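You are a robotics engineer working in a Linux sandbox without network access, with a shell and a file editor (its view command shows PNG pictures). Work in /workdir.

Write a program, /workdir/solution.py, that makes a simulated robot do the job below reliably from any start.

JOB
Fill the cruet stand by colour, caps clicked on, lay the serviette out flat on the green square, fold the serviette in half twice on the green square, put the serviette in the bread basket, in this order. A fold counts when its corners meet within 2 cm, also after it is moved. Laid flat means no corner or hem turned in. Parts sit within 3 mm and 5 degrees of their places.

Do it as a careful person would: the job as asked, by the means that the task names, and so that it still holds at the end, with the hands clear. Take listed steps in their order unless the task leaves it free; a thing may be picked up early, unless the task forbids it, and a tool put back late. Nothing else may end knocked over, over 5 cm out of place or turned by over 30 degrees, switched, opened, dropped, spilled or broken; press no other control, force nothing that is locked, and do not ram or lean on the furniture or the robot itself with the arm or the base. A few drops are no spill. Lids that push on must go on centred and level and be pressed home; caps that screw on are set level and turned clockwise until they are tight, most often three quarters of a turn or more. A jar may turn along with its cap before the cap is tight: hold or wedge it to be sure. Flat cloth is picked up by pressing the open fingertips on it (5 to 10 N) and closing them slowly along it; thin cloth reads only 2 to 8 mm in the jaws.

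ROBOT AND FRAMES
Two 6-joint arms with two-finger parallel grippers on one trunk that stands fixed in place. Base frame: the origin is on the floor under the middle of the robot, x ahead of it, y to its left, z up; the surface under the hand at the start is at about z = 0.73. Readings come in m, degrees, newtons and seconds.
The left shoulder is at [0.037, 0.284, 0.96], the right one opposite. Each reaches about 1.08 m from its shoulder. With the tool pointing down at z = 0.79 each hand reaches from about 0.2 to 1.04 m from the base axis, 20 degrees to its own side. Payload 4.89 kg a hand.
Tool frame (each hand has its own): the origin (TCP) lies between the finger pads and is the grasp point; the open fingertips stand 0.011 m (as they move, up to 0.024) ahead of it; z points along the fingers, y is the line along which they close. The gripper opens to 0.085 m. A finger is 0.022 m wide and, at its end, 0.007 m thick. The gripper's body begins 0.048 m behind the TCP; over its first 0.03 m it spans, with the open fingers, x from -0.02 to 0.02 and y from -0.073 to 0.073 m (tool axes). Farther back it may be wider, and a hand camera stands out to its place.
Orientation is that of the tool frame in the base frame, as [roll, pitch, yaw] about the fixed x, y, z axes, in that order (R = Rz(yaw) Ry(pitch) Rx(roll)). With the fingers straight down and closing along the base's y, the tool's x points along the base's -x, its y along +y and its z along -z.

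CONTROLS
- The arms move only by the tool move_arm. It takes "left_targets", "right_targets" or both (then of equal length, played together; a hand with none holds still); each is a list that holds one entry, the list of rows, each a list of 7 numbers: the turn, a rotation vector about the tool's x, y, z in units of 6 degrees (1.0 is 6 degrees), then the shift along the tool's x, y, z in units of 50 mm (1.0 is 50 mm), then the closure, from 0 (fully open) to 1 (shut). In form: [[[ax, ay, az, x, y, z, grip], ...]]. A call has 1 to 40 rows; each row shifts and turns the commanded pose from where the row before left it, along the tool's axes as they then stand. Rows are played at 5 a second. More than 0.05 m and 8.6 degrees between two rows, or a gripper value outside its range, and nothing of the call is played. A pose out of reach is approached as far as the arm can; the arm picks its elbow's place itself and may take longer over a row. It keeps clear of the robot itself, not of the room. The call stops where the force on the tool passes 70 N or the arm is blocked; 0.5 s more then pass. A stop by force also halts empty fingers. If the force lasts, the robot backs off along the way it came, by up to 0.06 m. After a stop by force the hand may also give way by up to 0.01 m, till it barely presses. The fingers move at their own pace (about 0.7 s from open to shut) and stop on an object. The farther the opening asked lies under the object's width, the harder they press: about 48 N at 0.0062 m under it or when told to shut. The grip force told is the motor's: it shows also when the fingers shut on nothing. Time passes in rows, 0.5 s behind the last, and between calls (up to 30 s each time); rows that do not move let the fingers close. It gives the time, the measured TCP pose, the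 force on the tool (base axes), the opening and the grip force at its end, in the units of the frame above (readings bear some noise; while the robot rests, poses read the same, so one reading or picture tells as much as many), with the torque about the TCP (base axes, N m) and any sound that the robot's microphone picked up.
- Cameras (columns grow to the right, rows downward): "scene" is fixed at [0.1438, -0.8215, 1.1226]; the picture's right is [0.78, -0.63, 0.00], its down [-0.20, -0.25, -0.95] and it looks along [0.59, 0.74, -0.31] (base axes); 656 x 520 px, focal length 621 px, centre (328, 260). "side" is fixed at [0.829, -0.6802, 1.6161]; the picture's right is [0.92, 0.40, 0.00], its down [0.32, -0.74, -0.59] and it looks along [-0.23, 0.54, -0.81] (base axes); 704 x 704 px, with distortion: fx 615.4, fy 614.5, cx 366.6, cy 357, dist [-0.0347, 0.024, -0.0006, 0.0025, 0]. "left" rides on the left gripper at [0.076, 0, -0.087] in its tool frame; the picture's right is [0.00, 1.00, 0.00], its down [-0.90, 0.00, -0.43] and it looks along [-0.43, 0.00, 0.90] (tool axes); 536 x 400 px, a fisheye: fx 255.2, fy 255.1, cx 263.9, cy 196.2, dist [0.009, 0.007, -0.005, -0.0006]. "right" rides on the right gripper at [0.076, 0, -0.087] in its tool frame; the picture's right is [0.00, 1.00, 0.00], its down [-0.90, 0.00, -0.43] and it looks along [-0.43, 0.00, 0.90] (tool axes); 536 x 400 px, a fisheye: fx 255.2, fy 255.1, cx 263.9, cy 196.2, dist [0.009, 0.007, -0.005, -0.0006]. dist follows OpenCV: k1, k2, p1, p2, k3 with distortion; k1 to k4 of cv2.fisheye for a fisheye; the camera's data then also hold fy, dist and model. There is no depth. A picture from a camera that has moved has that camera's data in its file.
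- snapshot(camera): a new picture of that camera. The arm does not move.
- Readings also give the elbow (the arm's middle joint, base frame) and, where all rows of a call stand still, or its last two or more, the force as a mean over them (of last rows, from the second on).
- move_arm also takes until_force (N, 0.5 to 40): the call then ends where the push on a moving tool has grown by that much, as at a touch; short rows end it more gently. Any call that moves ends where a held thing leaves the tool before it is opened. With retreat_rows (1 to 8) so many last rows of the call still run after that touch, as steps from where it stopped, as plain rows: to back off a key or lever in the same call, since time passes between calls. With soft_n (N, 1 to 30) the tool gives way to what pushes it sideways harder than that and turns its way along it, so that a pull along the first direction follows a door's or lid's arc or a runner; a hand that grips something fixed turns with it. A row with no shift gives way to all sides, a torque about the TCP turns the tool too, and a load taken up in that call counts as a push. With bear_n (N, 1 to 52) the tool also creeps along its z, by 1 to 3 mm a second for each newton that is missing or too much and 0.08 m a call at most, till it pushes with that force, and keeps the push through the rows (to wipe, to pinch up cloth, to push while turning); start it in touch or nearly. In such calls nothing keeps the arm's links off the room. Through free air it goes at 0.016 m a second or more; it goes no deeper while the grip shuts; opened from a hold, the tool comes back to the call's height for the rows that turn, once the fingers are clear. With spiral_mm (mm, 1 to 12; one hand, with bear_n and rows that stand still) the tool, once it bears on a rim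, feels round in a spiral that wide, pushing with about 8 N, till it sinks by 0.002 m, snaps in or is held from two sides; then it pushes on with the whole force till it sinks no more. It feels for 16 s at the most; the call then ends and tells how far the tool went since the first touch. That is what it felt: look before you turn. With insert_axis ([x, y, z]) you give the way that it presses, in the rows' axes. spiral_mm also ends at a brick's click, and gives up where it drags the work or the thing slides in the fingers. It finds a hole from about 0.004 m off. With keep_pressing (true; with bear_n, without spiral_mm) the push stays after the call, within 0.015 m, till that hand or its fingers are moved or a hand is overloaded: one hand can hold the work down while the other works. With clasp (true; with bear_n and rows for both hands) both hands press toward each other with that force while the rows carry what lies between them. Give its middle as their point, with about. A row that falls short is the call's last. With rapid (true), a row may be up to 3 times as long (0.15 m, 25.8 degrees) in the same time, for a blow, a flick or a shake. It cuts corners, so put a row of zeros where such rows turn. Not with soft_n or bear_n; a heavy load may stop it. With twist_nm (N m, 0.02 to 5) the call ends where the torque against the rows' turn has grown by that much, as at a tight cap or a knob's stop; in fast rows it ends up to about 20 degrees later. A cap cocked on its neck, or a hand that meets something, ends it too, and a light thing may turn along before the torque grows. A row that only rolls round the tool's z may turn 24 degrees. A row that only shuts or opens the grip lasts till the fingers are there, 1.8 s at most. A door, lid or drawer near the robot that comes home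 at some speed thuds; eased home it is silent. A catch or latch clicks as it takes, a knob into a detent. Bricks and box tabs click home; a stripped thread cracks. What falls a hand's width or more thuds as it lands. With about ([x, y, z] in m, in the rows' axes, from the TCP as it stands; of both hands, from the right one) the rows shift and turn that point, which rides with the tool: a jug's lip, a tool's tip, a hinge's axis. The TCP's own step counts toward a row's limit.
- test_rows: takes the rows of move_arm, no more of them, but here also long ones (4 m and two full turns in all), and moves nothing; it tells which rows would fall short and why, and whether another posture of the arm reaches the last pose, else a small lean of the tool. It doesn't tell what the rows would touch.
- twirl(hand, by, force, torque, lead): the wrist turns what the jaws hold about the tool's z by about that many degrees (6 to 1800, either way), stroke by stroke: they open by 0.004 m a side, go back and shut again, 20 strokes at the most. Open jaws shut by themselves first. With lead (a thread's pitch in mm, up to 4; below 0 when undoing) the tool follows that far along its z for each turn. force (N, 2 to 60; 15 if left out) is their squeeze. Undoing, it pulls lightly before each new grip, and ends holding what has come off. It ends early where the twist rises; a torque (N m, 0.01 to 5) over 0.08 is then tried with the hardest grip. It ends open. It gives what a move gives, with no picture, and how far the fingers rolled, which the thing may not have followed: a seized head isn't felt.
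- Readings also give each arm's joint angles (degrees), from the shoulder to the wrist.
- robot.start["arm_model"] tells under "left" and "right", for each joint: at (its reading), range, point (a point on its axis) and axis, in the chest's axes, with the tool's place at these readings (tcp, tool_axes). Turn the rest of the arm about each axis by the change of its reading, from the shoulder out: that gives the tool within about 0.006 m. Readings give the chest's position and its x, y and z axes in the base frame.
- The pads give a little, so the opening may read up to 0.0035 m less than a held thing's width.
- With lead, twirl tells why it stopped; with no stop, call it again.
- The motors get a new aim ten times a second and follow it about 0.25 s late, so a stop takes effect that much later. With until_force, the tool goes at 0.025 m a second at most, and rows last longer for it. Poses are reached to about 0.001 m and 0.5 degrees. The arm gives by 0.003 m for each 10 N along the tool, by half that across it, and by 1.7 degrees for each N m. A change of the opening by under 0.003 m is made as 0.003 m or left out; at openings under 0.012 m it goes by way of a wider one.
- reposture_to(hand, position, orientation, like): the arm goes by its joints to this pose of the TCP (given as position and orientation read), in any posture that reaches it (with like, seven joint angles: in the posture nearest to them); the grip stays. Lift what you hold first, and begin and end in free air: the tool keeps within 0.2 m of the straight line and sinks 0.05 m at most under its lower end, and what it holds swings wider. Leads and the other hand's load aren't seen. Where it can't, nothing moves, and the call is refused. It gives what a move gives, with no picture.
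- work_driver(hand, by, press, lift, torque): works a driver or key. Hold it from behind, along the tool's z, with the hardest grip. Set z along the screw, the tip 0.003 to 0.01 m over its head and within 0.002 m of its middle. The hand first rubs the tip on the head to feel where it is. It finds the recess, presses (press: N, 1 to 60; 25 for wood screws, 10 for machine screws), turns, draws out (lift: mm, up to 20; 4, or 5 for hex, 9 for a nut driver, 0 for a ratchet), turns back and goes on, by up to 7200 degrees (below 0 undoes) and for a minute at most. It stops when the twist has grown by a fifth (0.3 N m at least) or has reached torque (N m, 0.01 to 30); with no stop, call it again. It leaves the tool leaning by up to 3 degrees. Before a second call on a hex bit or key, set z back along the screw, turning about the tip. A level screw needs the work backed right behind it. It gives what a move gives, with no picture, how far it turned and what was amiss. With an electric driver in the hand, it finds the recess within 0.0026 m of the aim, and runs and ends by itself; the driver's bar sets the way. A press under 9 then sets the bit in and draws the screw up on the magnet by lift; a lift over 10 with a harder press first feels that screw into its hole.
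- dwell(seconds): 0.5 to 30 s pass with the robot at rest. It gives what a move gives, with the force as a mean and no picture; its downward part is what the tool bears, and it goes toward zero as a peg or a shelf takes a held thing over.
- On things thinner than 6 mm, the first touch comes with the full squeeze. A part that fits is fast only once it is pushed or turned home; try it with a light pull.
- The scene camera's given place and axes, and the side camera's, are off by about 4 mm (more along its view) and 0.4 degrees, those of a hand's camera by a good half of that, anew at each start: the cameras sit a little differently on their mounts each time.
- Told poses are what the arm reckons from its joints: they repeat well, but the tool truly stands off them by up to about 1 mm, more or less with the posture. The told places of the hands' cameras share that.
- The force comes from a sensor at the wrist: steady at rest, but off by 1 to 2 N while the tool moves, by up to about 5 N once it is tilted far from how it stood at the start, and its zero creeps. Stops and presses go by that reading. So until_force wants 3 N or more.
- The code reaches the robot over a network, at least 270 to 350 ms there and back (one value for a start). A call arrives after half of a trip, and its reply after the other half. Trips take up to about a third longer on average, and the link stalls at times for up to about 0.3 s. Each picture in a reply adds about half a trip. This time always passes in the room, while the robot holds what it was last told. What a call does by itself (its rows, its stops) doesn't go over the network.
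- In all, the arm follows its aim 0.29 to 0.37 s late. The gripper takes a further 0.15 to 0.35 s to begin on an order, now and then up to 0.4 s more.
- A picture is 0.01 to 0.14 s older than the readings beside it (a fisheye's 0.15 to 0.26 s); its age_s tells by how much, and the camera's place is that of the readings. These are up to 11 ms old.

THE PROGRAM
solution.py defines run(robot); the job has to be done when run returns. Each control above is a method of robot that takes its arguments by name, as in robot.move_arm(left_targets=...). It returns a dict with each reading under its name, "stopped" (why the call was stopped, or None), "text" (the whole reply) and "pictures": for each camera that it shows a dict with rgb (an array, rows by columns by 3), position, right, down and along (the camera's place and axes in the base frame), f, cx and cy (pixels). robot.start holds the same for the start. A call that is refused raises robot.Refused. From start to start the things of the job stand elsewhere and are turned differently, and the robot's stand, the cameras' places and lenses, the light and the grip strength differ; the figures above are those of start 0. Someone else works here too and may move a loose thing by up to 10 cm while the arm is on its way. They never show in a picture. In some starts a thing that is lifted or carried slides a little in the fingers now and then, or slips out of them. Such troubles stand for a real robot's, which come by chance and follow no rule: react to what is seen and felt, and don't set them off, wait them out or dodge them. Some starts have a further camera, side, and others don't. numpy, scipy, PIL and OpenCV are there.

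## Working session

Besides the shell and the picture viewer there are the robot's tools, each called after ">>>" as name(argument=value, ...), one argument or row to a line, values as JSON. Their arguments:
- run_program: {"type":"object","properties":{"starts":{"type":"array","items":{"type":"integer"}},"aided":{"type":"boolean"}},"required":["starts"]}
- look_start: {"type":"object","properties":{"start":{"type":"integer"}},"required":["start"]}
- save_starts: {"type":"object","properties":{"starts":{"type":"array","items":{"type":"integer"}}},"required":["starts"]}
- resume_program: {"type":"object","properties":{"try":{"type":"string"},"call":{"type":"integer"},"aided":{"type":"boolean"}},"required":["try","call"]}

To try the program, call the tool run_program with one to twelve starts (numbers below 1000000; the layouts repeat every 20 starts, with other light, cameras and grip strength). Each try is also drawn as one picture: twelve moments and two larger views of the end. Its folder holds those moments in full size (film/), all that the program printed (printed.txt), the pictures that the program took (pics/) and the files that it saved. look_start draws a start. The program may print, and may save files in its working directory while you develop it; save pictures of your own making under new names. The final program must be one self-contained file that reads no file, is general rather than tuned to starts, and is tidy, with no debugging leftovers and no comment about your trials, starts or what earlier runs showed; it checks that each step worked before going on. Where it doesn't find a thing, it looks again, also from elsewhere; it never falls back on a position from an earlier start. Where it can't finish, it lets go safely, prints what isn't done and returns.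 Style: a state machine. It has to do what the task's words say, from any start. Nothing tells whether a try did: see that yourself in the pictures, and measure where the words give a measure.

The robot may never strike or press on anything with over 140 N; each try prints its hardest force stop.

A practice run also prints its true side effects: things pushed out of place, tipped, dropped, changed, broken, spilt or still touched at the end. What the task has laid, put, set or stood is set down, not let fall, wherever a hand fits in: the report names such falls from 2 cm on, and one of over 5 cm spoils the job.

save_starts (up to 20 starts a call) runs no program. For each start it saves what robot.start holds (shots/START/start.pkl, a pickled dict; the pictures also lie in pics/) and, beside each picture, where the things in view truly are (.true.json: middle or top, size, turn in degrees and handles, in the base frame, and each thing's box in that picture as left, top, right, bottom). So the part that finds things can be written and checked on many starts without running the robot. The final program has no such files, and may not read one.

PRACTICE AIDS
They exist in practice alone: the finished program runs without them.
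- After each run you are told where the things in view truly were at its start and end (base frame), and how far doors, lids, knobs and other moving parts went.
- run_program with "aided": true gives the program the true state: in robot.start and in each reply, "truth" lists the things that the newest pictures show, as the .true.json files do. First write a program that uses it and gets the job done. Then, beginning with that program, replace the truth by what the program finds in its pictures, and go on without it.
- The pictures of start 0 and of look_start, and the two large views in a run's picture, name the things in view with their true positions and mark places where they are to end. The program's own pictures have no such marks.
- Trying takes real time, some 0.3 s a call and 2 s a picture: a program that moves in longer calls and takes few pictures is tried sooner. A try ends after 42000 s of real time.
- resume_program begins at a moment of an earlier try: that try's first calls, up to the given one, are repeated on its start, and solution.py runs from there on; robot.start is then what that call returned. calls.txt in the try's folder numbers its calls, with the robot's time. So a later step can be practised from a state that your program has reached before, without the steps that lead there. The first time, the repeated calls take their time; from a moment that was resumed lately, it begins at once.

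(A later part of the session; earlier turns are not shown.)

>>> run_program(
  starts=[0,1,2,3,4,5,6,7,8,9,10,11],
  aided=true,
)

```text
start 0: the program ran to its end; ended at 92 s after 33 calls; force stops 0; side effects: none; picture: runs/004_start0/film.png
truly, at the start (base frame, m): cruet stand middle [0.687, -0.315, 0.742], turned -85.0 degrees; oil cruet middle [0.572, -0.446, 0.78], turned 171.0 degrees; vinegar cruet middle [0.581, -0.212, 0.78], turned -50.0 degrees; salt cruet middle [0.6, -0.296, 0.757], turned -78.0 degrees; pepper cruet middle [0.602, -0.362, 0.757], turned -83.0 degrees; oil cap middle [0.52, -0.246, 0.739], turned -112.0 degrees; vinegar cap middle [0.54, -0.332, 0.739], turned -131.0 degrees; salt cap middle [0.514, -0.39, 0.739], turned 83.0 degrees; pepper cap middle [0.551, -0.1, 0.739], turned 47.0 degrees; serviette middle [0.697, 0.045, 0.748], its own corners [[0.68, 0.114, 0.731], [0.627, 0.055, 0.731], [0.745, -0.075, 0.731], [0.783, 0.071, 0.731]], 28% lying open; green square top [0.7, 0.35, 0.73], turned -90.0 degrees; basket top [0.853, -0.32, 0.734], turned -90.0 degrees
truly, at the end (base frame, m): cruet stand middle [0.687, -0.315, 0.742], turned -85.0 degrees; oil cruet middle [0.572, -0.446, 0.78], turned 171.0 degrees; vinegar cruet middle [0.581, -0.212, 0.78], turned -50.0 degrees; salt cruet middle [0.6, -0.296, 0.757], turned -78.0 degrees; pepper cruet middle [0.602, -0.362, 0.757], turned -83.0 degrees; oil cap middle [0.52, -0.246, 0.739], turned -112.0 degrees; vinegar cap middle [0.54, -0.332, 0.739], turned -131.0 degrees; salt cap middle [0.514, -0.39, 0.739], turned 83.0 degrees; pepper cap middle [0.551, -0.1, 0.739], turned 47.0 degrees; serviette middle [0.673, 0.275, 0.735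], its own corners [[0.857, 0.349, 0.734], [0.599, 0.441, 0.738], [0.59, 0.181, 0.731], [0.697, 0.168, 0.731]], 67% lying open; green square top [0.7, 0.35, 0.73], turned -90.0 degrees; basket top [0.853, -0.32, 0.734], turned -90.0 degrees
0.67 0.756 [[0.846, 0.346, 0.731], [0.576, 0.447, 0.737], [0.589, 0.182, 0.731], [0.687, 0.173, 0.731]]
tuck [0.002 0.002 0.036 0.006] sides [0.288 0.265 0.098 0.235]
left corner [0.84425002 0.34575   ] spot [0.814 0.346] yaw -132 lean [0. 0.]
right corner [0.69125003 0.17775001] spot [0.679 0.199] yaw 48 lean [0. 0.]
#20 t537 c56.4 mv   L[0.8142, 0.3458, 0.7594] F[-0.3, -0.7, 0.9] w0.0304 R[0.6783, 0.1994, 0.7596] F[0.9, -0.7, 0.3] w0.03
#21 t587 c60.5 mv {'bear_n': 7}  L[0.8147, 0.3458, 0.7555] F[-1.2, -0.2, 7.5] w0.0016 R[0.6793, 0.1998, 0.7559] F[0.4, -1.5, 6.0] w0.0
#22 t606 c61.8 mv   L[0.8148, 0.3458, 0.7812] F[0.1, -0.4, -0.5] w0.0016 R[0.6787, 0.1991, 0.7813] F[0.9, -1.1, -0.5] w0.0
PINCH {'left': 0.0016, 'right': 0.0}
#23 t619 c62.9 mv   L[0.8145, 0.3454, 0.758] F[-0.2, -0.3, 0.6] w0.0016 R[0.6789, 0.1998, 0.7583] F[0.0, -0.4, -0.2] w0.0
#24 t641 c65.0 mv   L[0.8145, 0.3457, 0.7576] F[-0.2, -0.3, 0.4] w0.0295 R[0.6789, 0.1997, 0.7578] F[0.5, -0.6, -0.8] w0.03
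#25 t664 c69.7 mv   L[0.7315, 0.307, 1.0734] F[0.4, -0.3, -0.3] w0.0852 R[0.5496, -0.1, 0.9998] F[1.0, -0.1, -0.6] w0.0852
#26 t667 c69.7 snapshot {'camera': 'left'} 
LOOK r2 area 0.0583 0.66 0.755 [[0.85, 0.352, 0.731], [0.586, 0.441, 0.737], [0.59, 0.182, 0.731], [0.689, 0.173, 0.731]]
tuck [0.003 0.002 0.043 0.006] sides [0.279 0.259 0.099 0.241]
left corner [0.84714299 0.35360995] spot [0.822 0.342] yaw -131 lean [0. 0.]
right corner [0.694143   0.17660995] spot [0.682 0.198] yaw 49 lean [0. 0.]
#27 t688 c75.1 mv   L[0.8218, 0.3418, 0.7585] F[0.1, -0.2, 0.1] w0.03 R[0.682, 0.1983, 0.7588] F[0.9, -0.3, 0.2] w0.0295
#28 t769 c82.8 mv {'bear_n': 7}  L[0.8223, 0.3416, 0.7554] F[0.0, 0.4, 6.1] w0.0016 R[0.682, 0.1983, 0.7561] F[-0.4, 0.9, 6.5] w0.0
#29 t788 c84.1 mv   L[0.8213, 0.3416, 0.7824] F[0.2, -0.1, -0.4] w0.0016 R[0.6821, 0.1978, 0.7818] F[1.5, -1.2, -0.1] w0.0
PINCH {'left': 0.0016, 'right': 0.0}
#30 t799 c85.2 mv   L[0.8218, 0.3413, 0.759] F[-0.1, -0.5, 0.2] w0.0016 R[0.6823, 0.1981, 0.7588] F[1.2, -0.7, 0.2] w0.0
#31 t816 c87.1 mv   L[0.8217, 0.3414, 0.7587] F[-0.1, -0.4, 0.3] w0.03 R[0.6822, 0.198, 0.7584] F[1.5, -0.1, -0.2] w0.03
#32 t835 c91.8 mv   L[0.7354, 0.3012, 1.0738] F[0.8, -0.5, -0.5] w0.0852 R[0.5489, -0.0998, 0.9977] F[0.7, -0.9, 0.1] w0.0852
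#33 t838 c91.8 snapshot {'camera': 'left'} 
LOOK r3 area 0.0586 0.67 0.756 [[0.857, 0.349, 0.734], [0.599, 0.441, 0.738], [0.59, 0.181, 0.731], [0.697, 0.168, 0.731]]
tuck [0.002 0.002 0.04  0.008] sides [0.274 0.26  0.108 0.242]

start 1: the program ran to its end; ended at 93 s after 33 calls; force stops 0; side effects: none; picture: runs/004_start1/film.png
truly, at the start (base frame, m): cruet stand middle [0.68, -0.388, 0.742], turned -97.0 degrees; oil cruet middle [0.595, -0.475, 0.78], turned -90.0 degrees; vinegar cruet middle [0.588, -0.243, 0.78], turned -90.0 degrees; salt cruet middle [0.552, -0.298, 0.757], turned -91.0 degrees; pepper cruet middle [0.595, -0.4, 0.757], turned -90.0 degrees; oil cap middle [0.534, -0.352, 0.739], turned 7.0 degrees; vinegar cap middle [0.521, -0.443, 0.739], turned 92.0 degrees; salt cap middle [0.537, -0.5, 0.739], turned 41.0 degrees; pepper cap middle [0.514, -0.108, 0.739], turned -87.0 degrees; serviette middle [0.671, -0.053, 0.746], its own corners [[0.674, 0.008, 0.73], [0.61, -0.048, 0.731], [0.665, -0.182, 0.731], [0.75, -0.067, 0.731]], 31% lying open; green square top [0.7, 0.3, 0.73], turned -90.0 degrees; basket top [0.853, -0.37, 0.734], turned -90.0 degrees
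truly, at the end (base frame, m): cruet stand middle [0.68, -0.388, 0.742], turned -97.0 degrees; oil cruet middle [0.595, -0.475, 0.78], turned -90.0 degrees; vinegar cruet middle [0.588, -0.243, 0.78], turned -90.0 degrees; salt cruet middle [0.552, -0.298, 0.757], turned -91.0 degrees; pepper cruet middle [0.595, -0.4, 0.757], turned -90.0 degrees; oil cap middle [0.534, -0.352, 0.739], turned 7.0 degrees; vinegar cap middle [0.521, -0.443, 0.739], turned 92.0 degrees; salt cap middle [0.537, -0.5, 0.739], turned 41.0 degrees; pepper cap middle [0.514, -0.108, 0.739], turned -87.0 degrees; serviette middle [0.768, 0.293, 0.737], its own corners [[0.712, 0.344, 0.731], [0.62, 0.264, 0.746], [0.848, 0.113, 0.733], [0.804, 0.297, 0.73]], 47% lying open; green square top [0.7, 0.3, 0.73], turned -90.0 degrees; basket top [0.853, -0.37, 0.734], turned -90.0 degrees
] F[-0.1, -2.2, 0.5] w0.0324 left hand out of reach, approached as far as the arm can: row 12 (row 12: the arm would meet the other arm; short by 0.005 m and 1.0 degrees) right hand out of reach, approached as far as the arm can: row 12 (row 12: the arm would meet the other arm; short by 0.015 m and 4.0 degrees)
#21 t694 c66.5 mv {'bear_n': 7}  L[0.6598, 0.2685, 0.8711] F[0.2, -0.3, 0.3] w0.0 R[0.7786, 0.1, 0.8698] F[-0.5, -2.0, 0.9] w0.0
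#22 t700 c67.9 mv   L[0.6598, 0.2682, 0.9006] F[-0.2, -0.1, -0.4] w0.0 R[0.7777, 0.0933, 0.8982] F[-0.5, -1.8, 0.8] w0.0
PINCH {'left': 0.0, 'right': 0.0}
#23 t704 c69.1 mv   L[0.659, 0.2686, 0.8764] F[0.3, 0.3, 0.0] w0.0 R[0.7781, 0.0989, 0.8759] F[0.1, -1.3, 1.3] w0.0
#24 t710 c71.1 mv   L[0.659, 0.2687, 0.8764] F[0.2, 0.2, 0.5] w0.0296 R[0.7782, 0.0988, 0.8756] F[0.1, -1.5, 1.0] w0.03
#25 t720 c75.3 mv   L[0.8207, 0.2941, 1.0701] F[-0.4, -0.4, 0.4] w0.0846 R[0.5061, -0.0631, 0.9558] F[1.5, 0.7, 0.3] w0.085
#26 t724 c75.3 snapshot {'camera': 'left'} 
LOOK r2 area 0.0407 0.47 0.766 [[0.712, 0.344, 0.731], [0.621, 0.265, 0.748], [0.848, 0.113, 0.733], [0.804, 0.297, 0.73]]
tuck [0.05  0.001 0.003 0.058] sides [0.121 0.273 0.189 0.103]
left corner [0.62061679 0.26437736] spot [0.639 0.276] yaw -33 lean [0. 0.]
right corner [0.84711677 0.11587735] spot [0.835 0.15 ] yaw 147 lean [ 37. -24.]
#27 t740 c80.3 mv   L[0.6354, 0.2595, 0.7636] F[-0.2, -0.3, 0.0] w0.0238 R[0.8684, 0.1164, 0.8085] F[-0.6, -2.4, 1.7] w0.0246
#28 t749 c81.9 mv {'bear_n': 7}  L[0.6354, 0.2594, 0.7565] F[-0.3, -0.4, 0.5] w0.0238 R[0.8705, 0.1137, 0.8033] F[0.0, -1.5, 0.8] w0.0246 right hand out of reach, approached as far as the arm can: row 3 (row 3: joint 3 at its end (1 is at the shoulder); short by 0.0 m and 0.0 degrees)
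#29 t762 c84.0 mv   L[0.6355, 0.2597, 0.786] F[0.2, -0.2, -0.1] w0.0 R[0.8706, 0.1072, 0.8324] F[-0.1, -1.9, 0.6] w0.0
PINCH {'left': 0.0, 'right': 0.0}
#30 t776 c86.1 mv   L[0.6352, 0.2597, 0.7619] F[0.1, -0.3, 0.5] w0.0 R[0.8713, 0.112, 0.809] F[-0.1, -1.7, 0.3] w0.0
#31 t795 c88.5 mv   L[0.6352, 0.2596, 0.7619] F[-0.1, -0.4, 0.4] w0.03 R[0.8713, 0.1129, 0.8092] F[-0.7, -1.7, 0.8] w0.03
#32 t806 c92.8 mv   L[0.8225, 0.2967, 1.07] F[-0.3, 0.0, -0.1] w0.085 R[0.5044, -0.0555, 0.9539] F[2.0, 0.2, -0.5] w0.085
#33 t810 c92.8 snapshot {'camera': 'left'} 
LOOK r3 area 0.0407 0.47 0.766 [[0.712, 0.344, 0.731], [0.62, 0.264, 0.746], [0.848, 0.113, 0.733], [0.804, 0.297, 0.73]]
tuck [0.054 0.002 0.004 0.06 ] sides [0.122 0.273 0.189 0.103]

start 2: the program ran to its end; ended at 85 s after 30 calls; force stops 0; side effects: none; picture: runs/004_start2/film.png
truly, at the start (base frame, m): cruet stand middle [0.695, -0.538, 0.742], turned -92.0 degrees; oil cruet middle [0.563, -0.619, 0.78], turned 42.0 degrees; vinegar cruet middle [0.61, -0.413, 0.78], turned -91.0 degrees; salt cruet middle [0.603, -0.481, 0.757], turned -111.0 degrees; pepper cruet middle [0.555, -0.543, 0.757], turned 14.0 degrees; oil cap middle [0.612, -0.537, 0.739], turned -120.0 degrees; vinegar cap middle [0.542, -0.388, 0.739], turned -100.0 degrees; salt cap middle [0.499, -0.615, 0.739], turned -14.0 degrees; pepper cap middle [0.516, -0.312, 0.739], turned 167.0 degrees; serviette middle [0.698, -0.195, 0.746], its own corners [[0.699, -0.14, 0.733], [0.633, -0.184, 0.731], [0.689, -0.316, 0.731], [0.784, -0.161, 0.731]], 32% lying open; green square top [0.7, 0.15, 0.73], turned -90.0 degrees; basket top [0.853, -0.52, 0.734], turned -90.0 degrees
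truly, at the end (base frame, m): cruet stand middle [0.695, -0.538, 0.742], turned -92.0 degrees; oil cruet middle [0.563, -0.619, 0.78], turned 42.0 degrees; vinegar cruet middle [0.61, -0.413, 0.78], turned -91.0 degrees; salt cruet middle [0.603, -0.481, 0.757], turned -111.0 degrees; pepper cruet middle [0.555, -0.543, 0.757], turned 14.0 degrees; oil cap middle [0.612, -0.537, 0.739], turned -120.0 degrees; vinegar cap middle [0.542, -0.388, 0.739], turned -100.0 degrees; salt cap middle [0.499, -0.615, 0.739], turned -14.0 degrees; pepper cap middle [0.516, -0.312, 0.739], turned 167.0 degrees; serviette middle [0.708, 0.054, 0.738], its own corners [[0.689, 0.152, 0.738], [0.647, 0.044, 0.731], [0.671, -0.096, 0.731], [0.86, 0.013, 0.731]], 47% lying open; green square top [0.7, 0.15, 0.73], turned -90.0 degrees; basket top [0.853, -0.52, 0.734], turned -90.0 degrees
0.153, 0.737], [0.634, 0.047, 0.731], [0.675, -0.1, 0.731], [0.86, 0.028, 0.731]]
tuck [0.037 0.003 0.011 0.003] sides [0.123 0.153 0.225 0.206]
left corner [0.63651884 0.04587045] spot [0.661 0.049] yaw -71 lean [  5. -14.]
right corner [ 0.68601882 -0.10112955] spot [ 0.683 -0.089] yaw 109 lean [-5. 14.]
#17 t452 c46.7 mv   L[0.6718, 0.0542, 0.7584] F[-0.4, 0.0, 4.5] w0.0295 R[0.712, -0.118, 0.7607] F[0.1, 0.2, 0.1] w0.0295
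#18 t575 c55.1 mv {'bear_n': 7}  L[0.6721, 0.0541, 0.7587] F[-0.5, 0.1, 7.2] w0.002 R[0.7111, -0.1169, 0.757] F[-1.2, 0.2, 6.9] w0.0
#19 t599 c56.5 mv   L[0.6699, 0.0539, 0.7858] F[0.0, 0.0, -0.6] w0.002 R[0.711, -0.1164, 0.7837] F[0.5, 0.2, -0.3] w0.0
PINCH {'left': 0.002, 'right': 0.0}
#20 t618 c57.7 mv   L[0.672, 0.0539, 0.7617] F[-0.4, -0.2, 0.6] w0.002 R[0.711, -0.1163, 0.7602] F[0.4, 0.7, -0.3] w0.0
#21 t647 c59.6 mv   L[0.6719, 0.0539, 0.7619] F[-0.3, -0.3, 0.5] w0.0301 R[0.7109, -0.1165, 0.7598] F[0.1, 0.9, -0.1] w0.0301
#22 t671 c63.4 mv   L[0.775, 0.0338, 1.0789] F[0.0, -0.3, -0.1] w0.0848 R[0.5228, -0.3039, 0.9999] F[0.5, 0.9, 0.2] w0.0851
#23 t675 c63.4 snapshot {'camera': 'left'} 
LOOK r2 area 0.0386 0.46 0.768 [[0.689, 0.151, 0.738], [0.647, 0.044, 0.731], [0.674, -0.095, 0.731], [0.859, 0.027, 0.731]]
tuck [0.038 0.013 0.009 0.004] sides [0.115 0.142 0.222 0.21 ]
left corner [0.85565192 0.02508288] spot [0.832 0.024] yaw -56 lean [0. 0.]
right corner [ 0.66665196 -0.10091712] spot [ 0.668 -0.081] yaw -56 lean [0. 0.]
#24 t692 c68.1 mv   L[0.8457, 0.0231, 0.7615] F[-0.2, 0.0, 0.2] w0.0301 R[0.6959, -0.1023, 0.7586] F[0.2, 0.4, 0.3] w0.0301
#25 t786 c75.7 mv {'bear_n': 7}  L[0.8457, 0.0213, 0.7554] F[-3.6, -1.8, 6.5] w0.0 R[0.6978, -0.1019, 0.7564] F[3.0, 2.1, 6.5] w0.0007
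#26 t802 c77.1 mv   L[0.8447, 0.0229, 0.7808] F[0.5, -0.1, -0.1] w0.0 R[0.6968, -0.1027, 0.7814] F[-0.5, -0.1, -0.3] w0.0004
PINCH {'left': 0.0, 'right': 0.0004}
#27 t814 c78.3 mv   L[0.8461, 0.0229, 0.7575] F[0.3, -0.3, 0.3] w0.0 R[0.6966, -0.1025, 0.7572] F[-0.3, 0.2, 0.5] w0.0004
#28 t834 c80.6 mv   L[0.8461, 0.023, 0.7571] F[0.2, -0.3, 0.2] w0.0301 R[0.6965, -0.1026, 0.7573] F[0.0, 0.6, 0.5] w0.0304
#29 t846 c84.6 mv   L[0.7773, 0.0361, 1.0709] F[0.2, -0.5, 0.6] w0.0851 R[0.5221, -0.303, 0.9998] F[-0.3, 0.8, -0.5] w0.0851
#30 t849 c84.6 snapshot {'camera': 'left'} 
LOOK r3 area 0.0402 0.47 0.768 [[0.689, 0.152, 0.738], [0.647, 0.044, 0.731], [0.671, -0.096, 0.731], [0.86, 0.013, 0.731]]
tuck [0.041 0.047 0.016 0.004] sides [0.116 0.142 0.218 0.22 ]

start 3: the program ran to its end; ended at 99 s after 33 calls; force stops 0; side effects: none; picture: runs/004_start3/film.png
truly, at the start (base frame, m): cruet stand middle [0.596, -0.388, 0.742], turned -87.0 degrees; oil cruet middle [0.492, -0.487, 0.78], turned -100.0 degrees; vinegar cruet middle [0.462, -0.246, 0.78], turned -96.0 degrees; salt cruet middle [0.508, -0.314, 0.757], turned -64.0 degrees; pepper cruet middle [0.472, -0.406, 0.757], turned 138.0 degrees; oil cap middle [0.451, -0.324, 0.739], turned -31.0 degrees; vinegar cap middle [0.397, -0.378, 0.739], turned 156.0 degrees; salt cap middle [0.422, -0.468, 0.739], turned 154.0 degrees; pepper cap middle [0.456, -0.158, 0.739], turned -132.0 degrees; serviette middle [0.564, -0.033, 0.746], its own corners [[0.553, 0.028, 0.731], [0.49, -0.031, 0.731], [0.534, -0.181, 0.731], [0.688, -0.049, 0.731]], 37% lying open; green square top [0.6, 0.3, 0.73], turned -90.0 degrees; basket top [0.753, -0.37, 0.734], turned -90.0 degrees; bread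 basket middle [0.753, -0.37, 0.75], turned -90.0 degrees
truly, at the end (base frame, m): cruet stand middle [0.596, -0.388, 0.742], turned -87.0 degrees; oil cruet middle [0.492, -0.487, 0.78], turned -100.0 degrees; vinegar cruet middle [0.462, -0.246, 0.78], turned -96.0 degrees; salt cruet middle [0.508, -0.314, 0.757], turned -64.0 degrees; pepper cruet middle [0.472, -0.406, 0.757], turned 138.0 degrees; oil cap middle [0.451, -0.324, 0.739], turned -31.0 degrees; vinegar cap middle [0.397, -0.378, 0.739], turned 156.0 degrees; salt cap middle [0.422, -0.468, 0.739], turned 154.0 degrees; pepper cap middle [0.456, -0.158, 0.739], turned -132.0 degrees; serviette middle [0.575, 0.26, 0.733], its own corners [[0.698, 0.359, 0.731], [0.528, 0.271, 0.731], [0.431, 0.117, 0.731], [0.707, 0.142, 0.731]], 81% lying open; green square top [0.6, 0.3, 0.73], turned -90.0 degrees; basket top [0.753, -0.37, 0.734], turned -90.0 degrees; bread basket middle [0.753, -0.37, 0.75], turned -90.0 degrees
[0.702, 0.143, 0.749]]
tuck [0.015 0.081 0.002 0.002] sides [0.191 0.18  0.269 0.217]
left corner [0.70375001 0.14125   ] spot [0.686 0.152] yaw -86 lean [0. 0.]
right corner [0.43525001 0.12025   ] spot [0.45  0.135] yaw -86 lean [0. 0.]
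#20 t719 c65.5 mv   L[0.6863, 0.1525, 0.76] F[0.1, -0.3, -0.4] w0.0237 R[0.45, 0.1352, 0.7593] F[0.0, 0.3, 0.3] w0.0239
#21 t760 c69.5 mv {'bear_n': 7}  L[0.6865, 0.1527, 0.7552] F[0.8, 1.1, 7.0] w0.0 R[0.4496, 0.136, 0.755] F[-0.5, 1.2, 6.6] w0.0
#22 t773 c70.7 mv  stopped in row 2 (right hand): the held thing left the tool; the commanded pose is now the measured one L[0.6856, 0.1528, 0.7813] F[-0.1, -0.2, -0.5] w0.0 R[0.4502, 0.1352, 0.7819] F[-0.9, 0.3, -0.2] w0.0
PINCH {'left': 0.0, 'right': 0.0}
#23 t781 c72.1 mv   L[0.6859, 0.1528, 0.7576] F[-0.4, 0.0, -0.1] w0.0 R[0.4504, 0.1354, 0.758] F[0.4, 0.2, 0.2] w0.0
#24 t800 c74.5 mv   L[0.6857, 0.1529, 0.7575] F[-0.3, 0.1, 0.1] w0.03 R[0.4503, 0.1354, 0.758] F[-0.1, 0.4, 0.4] w0.03
#25 t817 c79.3 mv   L[0.643, 0.2485, 1.0752] F[-0.4, -0.8, -0.3] w0.0848 R[0.5492, -0.111, 1.0004] F[-0.6, 0.1, -0.2] w0.0848
#26 t820 c79.3 snapshot {'camera': 'left'} 
LOOK r2 area 0.0700 0.81 0.757 [[0.698, 0.36, 0.731], [0.528, 0.271, 0.731], [0.432, 0.118, 0.731], [0.705, 0.142, 0.731]]
tuck [0.014 0.081 0.002 0.004] sides [0.192 0.181 0.274 0.218]
left corner [0.70411384 0.14597335] spot [0.685 0.153] yaw -84 lean [0. 0.]
right corner [0.43411383 0.11897335] spot [0.449 0.132] yaw -84 lean [0. 0.]
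#27 t838 c85.0 mv   L[0.6848, 0.1534, 0.7592] F[0.1, 0.0, 0.0] w0.0239 R[0.4486, 0.1322, 0.7587] F[0.0, 0.0, 0.7] w0.0239
#28 t878 c89.0 mv {'bear_n': 7}  L[0.6853, 0.1532, 0.7553] F[-1.7, 0.1, 7.9] w0.0013 R[0.4493, 0.1334, 0.755] F[0.2, 1.0, 6.3] w0.0
#29 t892 c90.4 mv   L[0.6843, 0.1537, 0.7812] F[0.5, 0.2, -0.5] w0.0013 R[0.4493, 0.1329, 0.7816] F[-0.2, 0.5, 0.0] w0.0
PINCH {'left': 0.0013, 'right': 0.0}
#30 t903 c91.7 mv   L[0.6849, 0.1532, 0.7577] F[0.5, 0.2, -0.4] w0.0013 R[0.4492, 0.1328, 0.7575] F[0.0, 0.6, 0.3] w0.0
#31 t917 c93.7 mv   L[0.6844, 0.1529, 0.7572] F[0.2, 0.1, -0.1] w0.0304 R[0.4492, 0.1327, 0.7574] F[0.0, 0.3, 0.7] w0.03
#32 t933 c98.5 mv   L[0.6429, 0.2475, 1.0732] F[-0.1, -0.3, 0.2] w0.0853 R[0.5495, -0.1122, 0.9998] F[-0.7, 0.3, 0.1] w0.0853
#33 t936 c98.5 snapshot {'camera': 'left'} 
LOOK r3 area 0.0701 0.81 0.756 [[0.698, 0.359, 0.731], [0.528, 0.271, 0.731], [0.431, 0.117, 0.731], [0.707, 0.142, 0.731]]
tuck [0.013 0.082 0.002 0.003] sides [0.191 0.182 0.277 0.217]

start 4: the program ran to its end; ended at 98 s after 33 calls; force stops 0; side effects: none; picture: runs/004_start4/film.png
truly, at the start (base frame, m): cruet stand middle [0.59, -0.396, 0.742], turned 83.0 degrees; oil cruet middle [0.478, -0.477, 0.78], turned -74.0 degrees; vinegar cruet middle [0.465, -0.205, 0.78], turned -88.0 degrees; salt cruet middle [0.505, -0.348, 0.757], turned -90.0 degrees; pepper cruet middle [0.461, -0.405, 0.757], turned -81.0 degrees; oil cap middle [0.492, -0.282, 0.739], turned -63.0 degrees; vinegar cap middle [0.416, -0.305, 0.739], turned 122.0 degrees; salt cap middle [0.414, -0.464, 0.739], turned -101.0 degrees; pepper cap middle [0.448, -0.147, 0.739], turned 120.0 degrees; serviette middle [0.513, -0.049, 0.746], its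 own corners [[0.515, 0.013, 0.73], [0.445, -0.025, 0.731], [0.518, -0.181, 0.731], [0.615, -0.102, 0.731]], 30% lying open; green square top [0.6, 0.3, 0.73], turned -90.0 degrees; basket top [0.753, -0.37, 0.734], turned -90.0 degrees; bread basket middle [0.753, -0.37, 0.75], turned -90.0 degrees
truly, at the end (base frame, m): cruet stand middle [0.59, -0.396, 0.742], turned 83.0 degrees; oil cruet middle [0.478, -0.477, 0.78], turned -74.0 degrees; vinegar cruet middle [0.465, -0.205, 0.78], turned -88.0 degrees; salt cruet middle [0.505, -0.348, 0.757], turned -90.0 degrees; pepper cruet middle [0.461, -0.405, 0.757], turned -81.0 degrees; oil cap middle [0.492, -0.282, 0.739], turned -63.0 degrees; vinegar cap middle [0.416, -0.305, 0.739], turned 122.0 degrees; salt cap middle [0.414, -0.464, 0.739], turned -101.0 degrees; pepper cap middle [0.448, -0.147, 0.739], turned 120.0 degrees; serviette middle [0.596, 0.218, 0.734], its own corners [[0.458, 0.347, 0.731], [0.457, 0.133, 0.732], [0.721, 0.083, 0.732], [0.742, 0.335, 0.731]], 77% lying open; green square top [0.6, 0.3, 0.73], turned -90.0 degrees; basket top [0.753, -0.37, 0.734], turned -90.0 degrees; bread basket middle [0.753, -0.37, 0.75], turned -90.0 degrees
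.7 mv   L[0.7089, 0.1735, 0.7834] F[0.5, 0.4, -0.9] w0.0015 R[0.5449, 0.1347, 0.7838] F[-0.6, 0.5, -0.5] w0.0015
PINCH {'left': 0.0015, 'right': 0.0015}
#20 t738 c62.4 mv   L[0.4009, 0.3002, 1.1161] F[0.2, -1.1, 0.2] w0.0015 R[0.4009, 0.1397, 1.1161] F[-0.2, -0.9, -0.7] w0.0015
#21 t766 c64.2 mv {'until_force': 3.5} stopped in row 5 (right hand): touch L[0.4007, 0.3133, 1.116] F[0.6, -2.3, -0.4] w0.0015 R[0.4005, 0.1264, 1.1159] F[-0.1, 2.4, -0.6] w0.0015
#22 t773 c64.2 snapshot {'camera': 'scene'} 
STRETCH F 0.168 L 0.254 [[0.42, 0.301, 0.843], [0.423, 0.132, 0.836], [0.425, 0.101, 1.096], [0.41, 0.327, 1.08]]
#23 t843 c69.8 mv   L[0.7199, 0.3121, 0.7604] F[-0.1, -1.1, 2.2] w0.0015 R[0.719, 0.1294, 0.7606] F[0.0, -0.1, 0.9] w0.0015
#24 t873 c72.7 mv   L[0.7192, 0.3107, 0.7593] F[0.1, -0.1, 0.2] w0.0304 R[0.719, 0.1294, 0.7606] F[-0.5, -0.6, 0.1] w0.0296
#25 t887 c76.3 mv   L[0.6551, 0.2203, 1.0737] F[-0.4, 1.0, -0.1] w0.0851 R[0.5499, -0.1397, 0.9994] F[0.3, 0.3, -0.7] w0.0851
#26 t891 c76.3 snapshot {'camera': 'left'} 
LOOK r2 area 0.0632 0.74 0.756 [[0.468, 0.341, 0.731], [0.461, 0.138, 0.732], [0.733, 0.085, 0.731], [0.75, 0.323, 0.731]]
tuck [0.003 0.004 0.005 0.002] sides [0.203 0.277 0.239 0.283]
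left corner [0.47075 0.33925] spot [0.493 0.33 ] yaw -92 lean [ -1. -15.]
right corner [0.46325001 0.14125   ] spot [0.487 0.149] yaw 88 lean [ 1. 15.]
#27 t904 c80.9 mv   L[0.4923, 0.336, 0.7614] F[0.3, -0.4, 0.4] w0.03 R[0.4855, 0.1424, 0.7613] F[-0.6, -0.4, -0.5] w0.0304
#28 t992 c89.2 mv {'bear_n': 7}  L[0.4922, 0.3346, 0.7574] F[0.3, -0.3, 1.5] w0.0 R[0.4859, 0.1438, 0.7568] F[-2.3, -2.6, 9.9] w0.0019
#29 t1004 c90.4 mv  stopped in row 2 (left hand): the held thing left the tool; the commanded pose is now the measured one L[0.4924, 0.3346, 0.7859] F[0.1, -0.7, -0.8] w0.0 R[0.4855, 0.1435, 0.784] F[0.0, -0.1, -0.6] w0.0019
PINCH {'left': 0.0, 'right': 0.0019}
#30 t1014 c91.6 mv   L[0.4923, 0.3344, 0.7624] F[0.4, -0.2, 0.2] w0.0 R[0.4853, 0.1435, 0.7605] F[-1.1, -0.5, 0.2] w0.0019
#31 t1028 c93.4 mv   L[0.4923, 0.3348, 0.7616] F[-0.1, 0.2, 0.6] w0.03 R[0.4856, 0.1435, 0.7604] F[-0.8, -0.3, 0.0] w0.03
#32 t1041 c97.1 mv   L[0.6728, 0.224, 1.0748] F[0.1, -0.2, -0.8] w0.0851 R[0.5499, -0.1361, 0.9997] F[-0.1, -0.2, -0.3] w0.0847
#33 t1044 c97.1 snapshot {'camera': 'left'} 
LOOK r3 area 0.0662 0.77 0.755 [[0.458, 0.347, 0.731], [0.457, 0.133, 0.732], [0.721, 0.083, 0.732], [0.742, 0.335, 0.731]]
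tuck [0.003 0.005 0.005 0.003] sides [0.214 0.269 0.253 0.284]

start 5: the program ran to its end; ended at 129 s after 36 calls; force stops 0; side effects: none; picture: runs/004_start5/film.png
truly, at the start (base frame, m): cruet stand middle [0.704, -0.418, 0.742], turned 90.0 degrees; oil cruet middle [0.601, -0.533, 0.78], turned -145.0 degrees; vinegar cruet middle [0.518, -0.257, 0.78], turned -96.0 degrees; salt cruet middle [0.612, -0.398, 0.757], turned -97.0 degrees; pepper cruet middle [0.622, -0.463, 0.757], turned -69.0 degrees; oil cap middle [0.493, -0.369, 0.739], turned -6.0 degrees; vinegar cap middle [0.553, -0.431, 0.739], turned 85.0 degrees; salt cap middle [0.51, -0.543, 0.739], turned 179.0 degrees; pepper cap middle [0.567, -0.322, 0.739], turned 170.0 degrees; serviette middle [0.655, -0.082, 0.746], its own corners [[0.639, -0.023, 0.731], [0.591, -0.089, 0.731], [0.684, -0.202, 0.731], [0.78, -0.088, 0.731]], 31% lying open; green square top [0.7, 0.25, 0.73], turned -90.0 degrees; basket top [0.853, -0.42, 0.734], turned -90.0 degrees
truly, at the end (base frame, m): cruet stand middle [0.704, -0.418, 0.742], turned 90.0 degrees; oil cruet middle [0.601, -0.533, 0.78], turned -145.0 degrees; vinegar cruet middle [0.518, -0.257, 0.78], turned -96.0 degrees; salt cruet middle [0.612, -0.398, 0.757], turned -97.0 degrees; pepper cruet middle [0.622, -0.463, 0.757], turned -69.0 degrees; oil cap middle [0.493, -0.369, 0.739], turned -6.0 degrees; vinegar cap middle [0.553, -0.431, 0.739], turned 85.0 degrees; salt cap middle [0.51, -0.543, 0.739], turned 179.0 degrees; pepper cap middle [0.567, -0.322, 0.739], turned 170.0 degrees; serviette middle [0.652, 0.194, 0.733], its own corners [[0.593, 0.296, 0.731], [0.521, 0.049, 0.731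], [0.803, 0.056, 0.731], [0.779, 0.345, 0.731]], 84% lying open; green square top [0.7, 0.25, 0.73], turned -90.0 degrees; basket top [0.853, -0.42, 0.734], turned -90.0 degrees
 w0.0 R[0.5844, 0.1759, 0.7567] F[-0.6, -2.6, 7.8] w0.0016
#22 t956 c84.4 mv   L[0.6827, 0.2875, 0.7841] F[0.2, -0.5, -1.5] w0.0 R[0.5837, 0.1755, 0.7831] F[-0.4, -0.6, 0.2] w0.0016
PINCH {'left': 0.0, 'right': 0.0016}
#23 t965 c85.5 mv   L[0.6835, 0.2875, 0.7605] F[-0.2, -0.7, -1.0] w0.0 R[0.584, 0.1758, 0.7593] F[-0.3, -0.5, 0.9] w0.0016
#24 t984 c87.8 mv   L[0.6834, 0.2876, 0.7603] F[-0.1, -0.9, -0.7] w0.0301 R[0.584, 0.1757, 0.759] F[-1.0, -0.9, 0.9] w0.0294
#25 t1000 c92.7 mv   L[0.7893, 0.1833, 1.0733] F[1.0, 0.2, -0.3] w0.0851 R[0.5489, -0.1775, 1.0003] F[-0.1, 0.3, 0.4] w0.0851
#26 t1003 c92.7 snapshot {'camera': 'left'} 
LOOK r2 area 0.0548 0.65 0.762 [[0.656, 0.288, 0.731], [0.548, 0.184, 0.731], [0.744, 0.083, 0.731], [0.746, 0.227, 0.731]]
tuck [0.025 0.012 0.04  0.08 ] sides [0.15  0.22  0.144 0.109]
left corner [0.65608805 0.31298229] spot [0.676 0.295] yaw -126 lean [ -9. -12.]
right corner [0.5600881  0.18098229] spot [0.583 0.181] yaw 54 lean [ 9. 12.]
#27 t1018 c98.0 mv   L[0.6793, 0.3012, 0.7602] F[0.6, -0.7, -0.8] w0.0301 R[0.5782, 0.1758, 0.7607] F[-0.7, -0.5, 0.9] w0.0301
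#28 t1145 c109.3 mv {'bear_n': 7}  L[0.6791, 0.2992, 0.7571] F[1.0, 0.2, 5.9] w0.0016 R[0.5795, 0.1773, 0.7563] F[-1.6, -1.5, 7.5] w0.0016
#29 t1165 c110.6 mv   L[0.6784, 0.299, 0.7835] F[0.5, -0.8, -1.3] w0.0016 R[0.5794, 0.1769, 0.7821] F[-0.8, -0.7, 0.3] w0.0016
PINCH {'left': 0.0016, 'right': 0.0016}
#30 t1209 c113.9 mv   L[0.8496, 0.2453, 1.1163] F[-0.5, -0.1, -0.8] w0.0016 R[0.8465, 0.0871, 1.117] F[-0.9, 0.2, 1.7] w0.0016
#31 t1248 c116.9 mv {'until_force': 3.5} stopped in row 11 (left hand): touch L[0.8501, 0.2867, 1.1159] F[0.1, -2.4, -0.6] w0.0016 R[0.846, 0.0452, 1.1161] F[-1.0, 1.9, 1.0] w0.0016
#32 t1254 c116.9 snapshot {'camera': 'scene'} 
STRETCH N 0.215 L 0.244 [[0.846, 0.273, 1.039], [0.842, 0.048, 1.077], [0.841, 0.062, 0.846], [0.874, 0.313, 0.851]]
#33 t1319 c121.7 mv   L[0.5497, 0.2839, 0.7603] F[1.1, -1.2, 0.4] w0.0016 R[0.5495, 0.0559, 0.7605] F[0.1, 0.4, 1.2] w0.0016
#34 t1345 c124.0 mv   L[0.5498, 0.2838, 0.7603] F[0.6, -1.0, -0.5] w0.0304 R[0.5496, 0.0562, 0.7593] F[-0.4, 0.2, 1.1] w0.0294
#35 t1366 c128.0 mv   L[0.745, 0.1697, 1.0743] F[0.6, 0.1, -0.1] w0.0851 R[0.5497, -0.1903, 0.9999] F[0.0, 0.2, 0.1] w0.0851
#36 t1369 c128.0 snapshot {'camera': 'left'} 
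LOOK r3 area 0.0711 0.84 0.753 [[0.593, 0.296, 0.731], [0.521, 0.049, 0.731], [0.803, 0.056, 0.731], [0.779, 0.345, 0.731]]
tuck [0.035 0.01  0.001 0.005] sides [0.257 0.282 0.29  0.192]

start 6: the program ran to its end; ended at 110 s after 33 calls; force stops 0; side effects: none; picture: runs/004_start6/film.png
truly, at the start (base frame, m): cruet stand middle [0.595, -0.428, 0.742], turned -93.0 degrees; oil cruet middle [0.502, -0.518, 0.78], turned 84.0 degrees; vinegar cruet middle [0.5, -0.297, 0.78], turned -91.0 degrees; salt cruet middle [0.506, -0.378, 0.757], turned 110.0 degrees; pepper cruet middle [0.482, -0.454, 0.757], turned -108.0 degrees; oil cap middle [0.45, -0.362, 0.739], turned -65.0 degrees; vinegar cap middle [0.4, -0.486, 0.739], turned 48.0 degrees; salt cap middle [0.392, -0.54, 0.739], turned -14.0 degrees; pepper cap middle [0.446, -0.202, 0.739], turned 38.0 degrees; serviette middle [0.571, -0.112, 0.746], its own corners [[0.562, -0.04, 0.73], [0.495, -0.11, 0.731], [0.567, -0.246, 0.731], [0.692, -0.115, 0.731]], 34% lying open; green square top [0.6, 0.25, 0.73], turned -90.0 degrees; basket top [0.753, -0.428, 0.734], turned -91.0 degrees
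truly, at the end (base frame, m): cruet stand middle [0.595, -0.428, 0.742], turned -93.0 degrees; oil cruet middle [0.502, -0.518, 0.78], turned 84.0 degrees; vinegar cruet middle [0.5, -0.297, 0.78], turned -91.0 degrees; salt cruet middle [0.506, -0.378, 0.757], turned 110.0 degrees; pepper cruet middle [0.482, -0.454, 0.757], turned -108.0 degrees; oil cap middle [0.45, -0.362, 0.739], turned -65.0 degrees; vinegar cap middle [0.4, -0.486, 0.739], turned 48.0 degrees; salt cap middle [0.392, -0.54, 0.739], turned -14.0 degrees; pepper cap middle [0.446, -0.202, 0.739], turned 38.0 degrees; serviette middle [0.554, 0.207, 0.735], its own corners [[0.652, 0.242, 0.746], [0.425, 0.244, 0.731], [0.41, 0.09, 0.731], [0.699, 0.102, 0.731]], 64% lying open; green square top [0.6, 0.25, 0.73], turned -90.0 degrees; basket top [0.753, -0.428, 0.734], turned -91.0 degrees; bread basket middle [0.753, -0.428, 0.75], turned -91.0 degrees
ra': 'left'} 
LOOK r1 area 0.0551 0.63 0.763 [[0.648, 0.247, 0.746], [0.427, 0.245, 0.731], [0.414, 0.089, 0.731], [0.7, 0.105, 0.731]]
tuck [0.056 0.008 0.001 0.001] sides [0.221 0.157 0.286 0.151]
left corner [0.69924998 0.10475   ] spot [0.69  0.121] yaw -177 lean [0. 0.]
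right corner [0.41424999 0.08825   ] spot [0.429 0.103] yaw 3 lean [0. 0.]
#20 t580 c58.8 mv   L[0.6911, 0.1216, 0.7578] F[-0.4, 0.1, 0.0] w0.018 R[0.4293, 0.1032, 0.7597] F[0.3, -0.1, 0.8] w0.0184
#21 t673 c67.3 mv {'bear_n': 7}  L[0.6909, 0.121, 0.7558] F[0.7, 0.1, 6.1] w0.0 R[0.4294, 0.1034, 0.7553] F[0.0, -1.2, 6.9] w0.0
#22 t688 c68.7 mv   L[0.6905, 0.1213, 0.7825] F[0.2, -0.4, -0.6] w0.0 R[0.4294, 0.1026, 0.7828] F[0.1, 0.1, 0.3] w0.0
PINCH {'left': 0.0, 'right': 0.0}
#23 t695 c69.8 mv   L[0.6906, 0.1212, 0.7587] F[0.2, -0.4, 0.0] w0.0 R[0.429, 0.1031, 0.7589] F[0.4, -0.3, 0.5] w0.0
#24 t722 c72.7 mv   L[0.6905, 0.1214, 0.7584] F[0.4, -0.6, -0.1] w0.03 R[0.4292, 0.1031, 0.7589] F[0.5, -0.2, 0.6] w0.03
#25 t748 c78.8 mv   L[0.6272, 0.189, 1.074] F[0.0, 0.1, -0.4] w0.0852 R[0.5505, -0.1708, 0.9997] F[-0.1, 0.0, 0.3] w0.0852
#26 t752 c78.8 snapshot {'camera': 'left'} 
LOOK r2 area 0.0559 0.63 0.763 [[0.65, 0.245, 0.746], [0.425, 0.245, 0.731], [0.41, 0.086, 0.731], [0.7, 0.103, 0.731]]
tuck [0.057 0.008 0.005 0.002] sides [0.225 0.16  0.29  0.151]
left corner [0.70178294 0.10466633] spot [0.691 0.121] yaw -176 lean [0. 0.]
right corner [0.41528296 0.08516634] spot [0.426 0.105] yaw 4 lean [0. 0.]
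#27 t777 c85.5 mv   L[0.6907, 0.1207, 0.7588] F[0.1, 0.0, 0.0] w0.018 R[0.4265, 0.1052, 0.7599] F[0.7, 0.5, 0.6] w0.018
#28 t908 c98.6 mv {'bear_n': 7}  L[0.6911, 0.1202, 0.7559] F[-1.5, 0.9, 8.4] w0.0 R[0.4269, 0.1046, 0.7556] F[0.3, -1.6, 6.8] w0.0016
#29 t926 c100.7 mv   L[0.6906, 0.1202, 0.7823] F[0.1, 0.0, -0.3] w0.0 R[0.4267, 0.1046, 0.7821] F[0.3, -0.3, 0.0] w0.0
PINCH {'left': 0.0, 'right': 0.0}
#30 t932 c101.8 mv   L[0.6911, 0.121, 0.7584] F[-0.3, -0.3, 0.6] w0.0 R[0.4267, 0.1047, 0.7588] F[0.3, -0.7, 0.7] w0.0
#31 t945 c103.8 mv   L[0.6904, 0.1212, 0.7584] F[0.2, -0.2, 0.2] w0.03 R[0.4269, 0.1047, 0.7588] F[-0.2, -0.3, 0.9] w0.03
#32 t960 c109.7 mv   L[0.6257, 0.1881, 1.0743] F[0.1, -0.2, -0.4] w0.0828 R[0.5507, -0.171, 0.9995] F[-0.4, -0.1, 0.0] w0.0852
#33 t963 c109.7 snapshot {'camera': 'left'} 
LOOK r3 area 0.0559 0.64 0.763 [[0.652, 0.242, 0.746], [0.425, 0.244, 0.731], [0.41, 0.09, 0.731], [0.699, 0.102, 0.731]]
tuck [0.057 0.006 0.004 0.001] sides [0.227 0.155 0.289 0.148]

start 7: the program ran to its end; ended at 106 s after 33 calls; force stops 0; side effects: none; picture: runs/004_start7/film.png
truly, at the start (base frame, m): cruet stand middle [0.699, -0.435, 0.742], turned -90.0 degrees; oil cruet middle [0.58, -0.533, 0.78], turned -82.0 degrees; vinegar cruet middle [0.6, -0.296, 0.78], turned -90.0 degrees; salt cruet middle [0.596, -0.36, 0.757], turned 22.0 degrees; pepper cruet middle [0.549, -0.432, 0.757], turned -109.0 degrees; oil cap middle [0.514, -0.29, 0.739], turned -108.0 degrees; vinegar cap middle [0.532, -0.374, 0.739], turned -35.0 degrees; salt cap middle [0.502, -0.526, 0.739], turned 5.0 degrees; pepper cap middle [0.532, -0.212, 0.739], turned -137.0 degrees; serviette middle [0.677, -0.117, 0.745], its own corners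 [[0.668, -0.062, 0.73], [0.601, -0.103, 0.731], [0.68, -0.248, 0.731], [0.766, -0.118, 0.731]], 33% lying open; green square top [0.7, 0.25, 0.73], turned -90.0 degrees; basket top [0.853, -0.42, 0.734], turned -90.0 degrees
truly, at the end (base frame, m): cruet stand middle [0.699, -0.435, 0.742], turned -90.0 degrees; oil cruet middle [0.58, -0.533, 0.78], turned -82.0 degrees; vinegar cruet middle [0.6, -0.296, 0.78], turned -90.0 degrees; salt cruet middle [0.596, -0.36, 0.757], turned 22.0 degrees; pepper cruet middle [0.549, -0.432, 0.757], turned -109.0 degrees; oil cap middle [0.514, -0.29, 0.739], turned -108.0 degrees; vinegar cap middle [0.532, -0.374, 0.739], turned -35.0 degrees; salt cap middle [0.502, -0.526, 0.739], turned 5.0 degrees; pepper cap middle [0.532, -0.212, 0.739], turned -137.0 degrees; serviette middle [0.636, 0.102, 0.733], its own corners [[0.484, 0.236, 0.731], [0.509, -0.051, 0.739], [0.782, -0.002, 0.731], [0.742, 0.245, 0.731]], 90% lying open; green square top [0.7, 0.25, 0.73], turned -90.0 degrees; basket top [0.853, -0.42, 0.734], turned -90.0 degrees; bread basket middle [0.853, -0.42, 0.75], turned -90.0 degrees
0.76 0.755 [[0.551, 0.332, 0.731], [0.57, 0.053, 0.741], [0.821, 0.073, 0.731], [0.777, 0.276, 0.731]]
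tuck [0.003 0.002 0.007 0.018] sides [0.28  0.252 0.208 0.233]
left corner [0.55274999 0.32975   ] spot [0.572 0.309] yaw -87 lean [0. 0.]
right corner [0.56924999 0.05075   ] spot [0.581 0.063] yaw 93 lean [0. 0.]
#20 t680 c67.0 mv   L[0.5768, 0.3082, 0.7569] F[1.1, 0.2, 1.2] w0.0184 R[0.5818, 0.0636, 0.7588] F[-0.3, 0.3, -0.1] w0.0176
#21 t774 c75.0 mv {'bear_n': 7}  L[0.5767, 0.3076, 0.7557] F[-0.5, 0.3, 7.6] w0.0007 R[0.5819, 0.0637, 0.7549] F[-1.5, 0.6, 5.8] w0.0
#22 t789 c76.4 mv   L[0.5761, 0.3084, 0.7835] F[0.4, 0.1, 0.3] w0.0004 R[0.5816, 0.0628, 0.7816] F[-0.4, -0.2, -0.1] w0.0
PINCH {'left': 0.0004, 'right': 0.0}
#23 t799 c77.6 mv   L[0.5762, 0.3085, 0.7594] F[1.0, 0.0, 0.1] w0.0004 R[0.5817, 0.063, 0.758] F[-0.2, 0.1, 0.3] w0.0
#24 t819 c80.2 mv   L[0.5762, 0.3085, 0.7595] F[0.9, -0.2, 0.1] w0.0304 R[0.5818, 0.063, 0.7578] F[-0.1, 0.2, 0.3] w0.0301
#25 t841 c83.8 mv   L[0.7484, 0.1762, 1.0775] F[0.4, 0.1, -0.3] w0.0851 R[0.5509, -0.1844, 0.999] F[-0.2, 0.5, -0.2] w0.0848
#26 t843 c83.8 snapshot {'camera': 'left'} 
LOOK r2 area 0.0801 0.91 0.754 [[0.482, 0.236, 0.731], [0.511, -0.052, 0.74], [0.783, -0.002, 0.731], [0.742, 0.245, 0.731]]
tuck [0.004 0.003 0.008 0.001] sides [0.289 0.277 0.25  0.26 ]
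left corner [0.48612508 0.23621607] spot [0.504 0.226] yaw -85 lean [0. 0.]
right corner [ 0.5101251  -0.05478394] spot [ 0.525 -0.043] yaw 95 lean [0. 0.]
#27 t858 c88.2 mv   L[0.5083, 0.2251, 0.7558] F[1.6, 0.4, 0.8] w0.018 R[0.525, -0.0419, 0.7577] F[0.3, 0.6, 0.3] w0.018
#28 t934 c96.2 mv {'bear_n': 7}  L[0.5086, 0.2249, 0.7554] F[-0.4, -0.1, 5.6] w0.0016 R[0.526, -0.0419, 0.7545] F[-1.9, 0.9, 7.2] w0.0
#29 t945 c98.3 mv   L[0.5078, 0.2247, 0.7834] F[0.8, -0.2, -0.7] w0.0 R[0.5259, -0.042, 0.782] F[-0.3, -0.1, -0.6] w0.0
PINCH {'left': 0.0, 'right': 0.0}
#30 t950 c99.5 mv   L[0.5081, 0.2243, 0.7591] F[1.0, -0.3, 0.3] w0.0 R[0.5258, -0.0418, 0.7582] F[0.1, 0.1, -0.2] w0.0
#31 t969 c102.1 mv   L[0.508, 0.2243, 0.759] F[0.4, 0.1, 0.3] w0.0301 R[0.5258, -0.0419, 0.758] F[0.3, 0.1, 0.0] w0.0301
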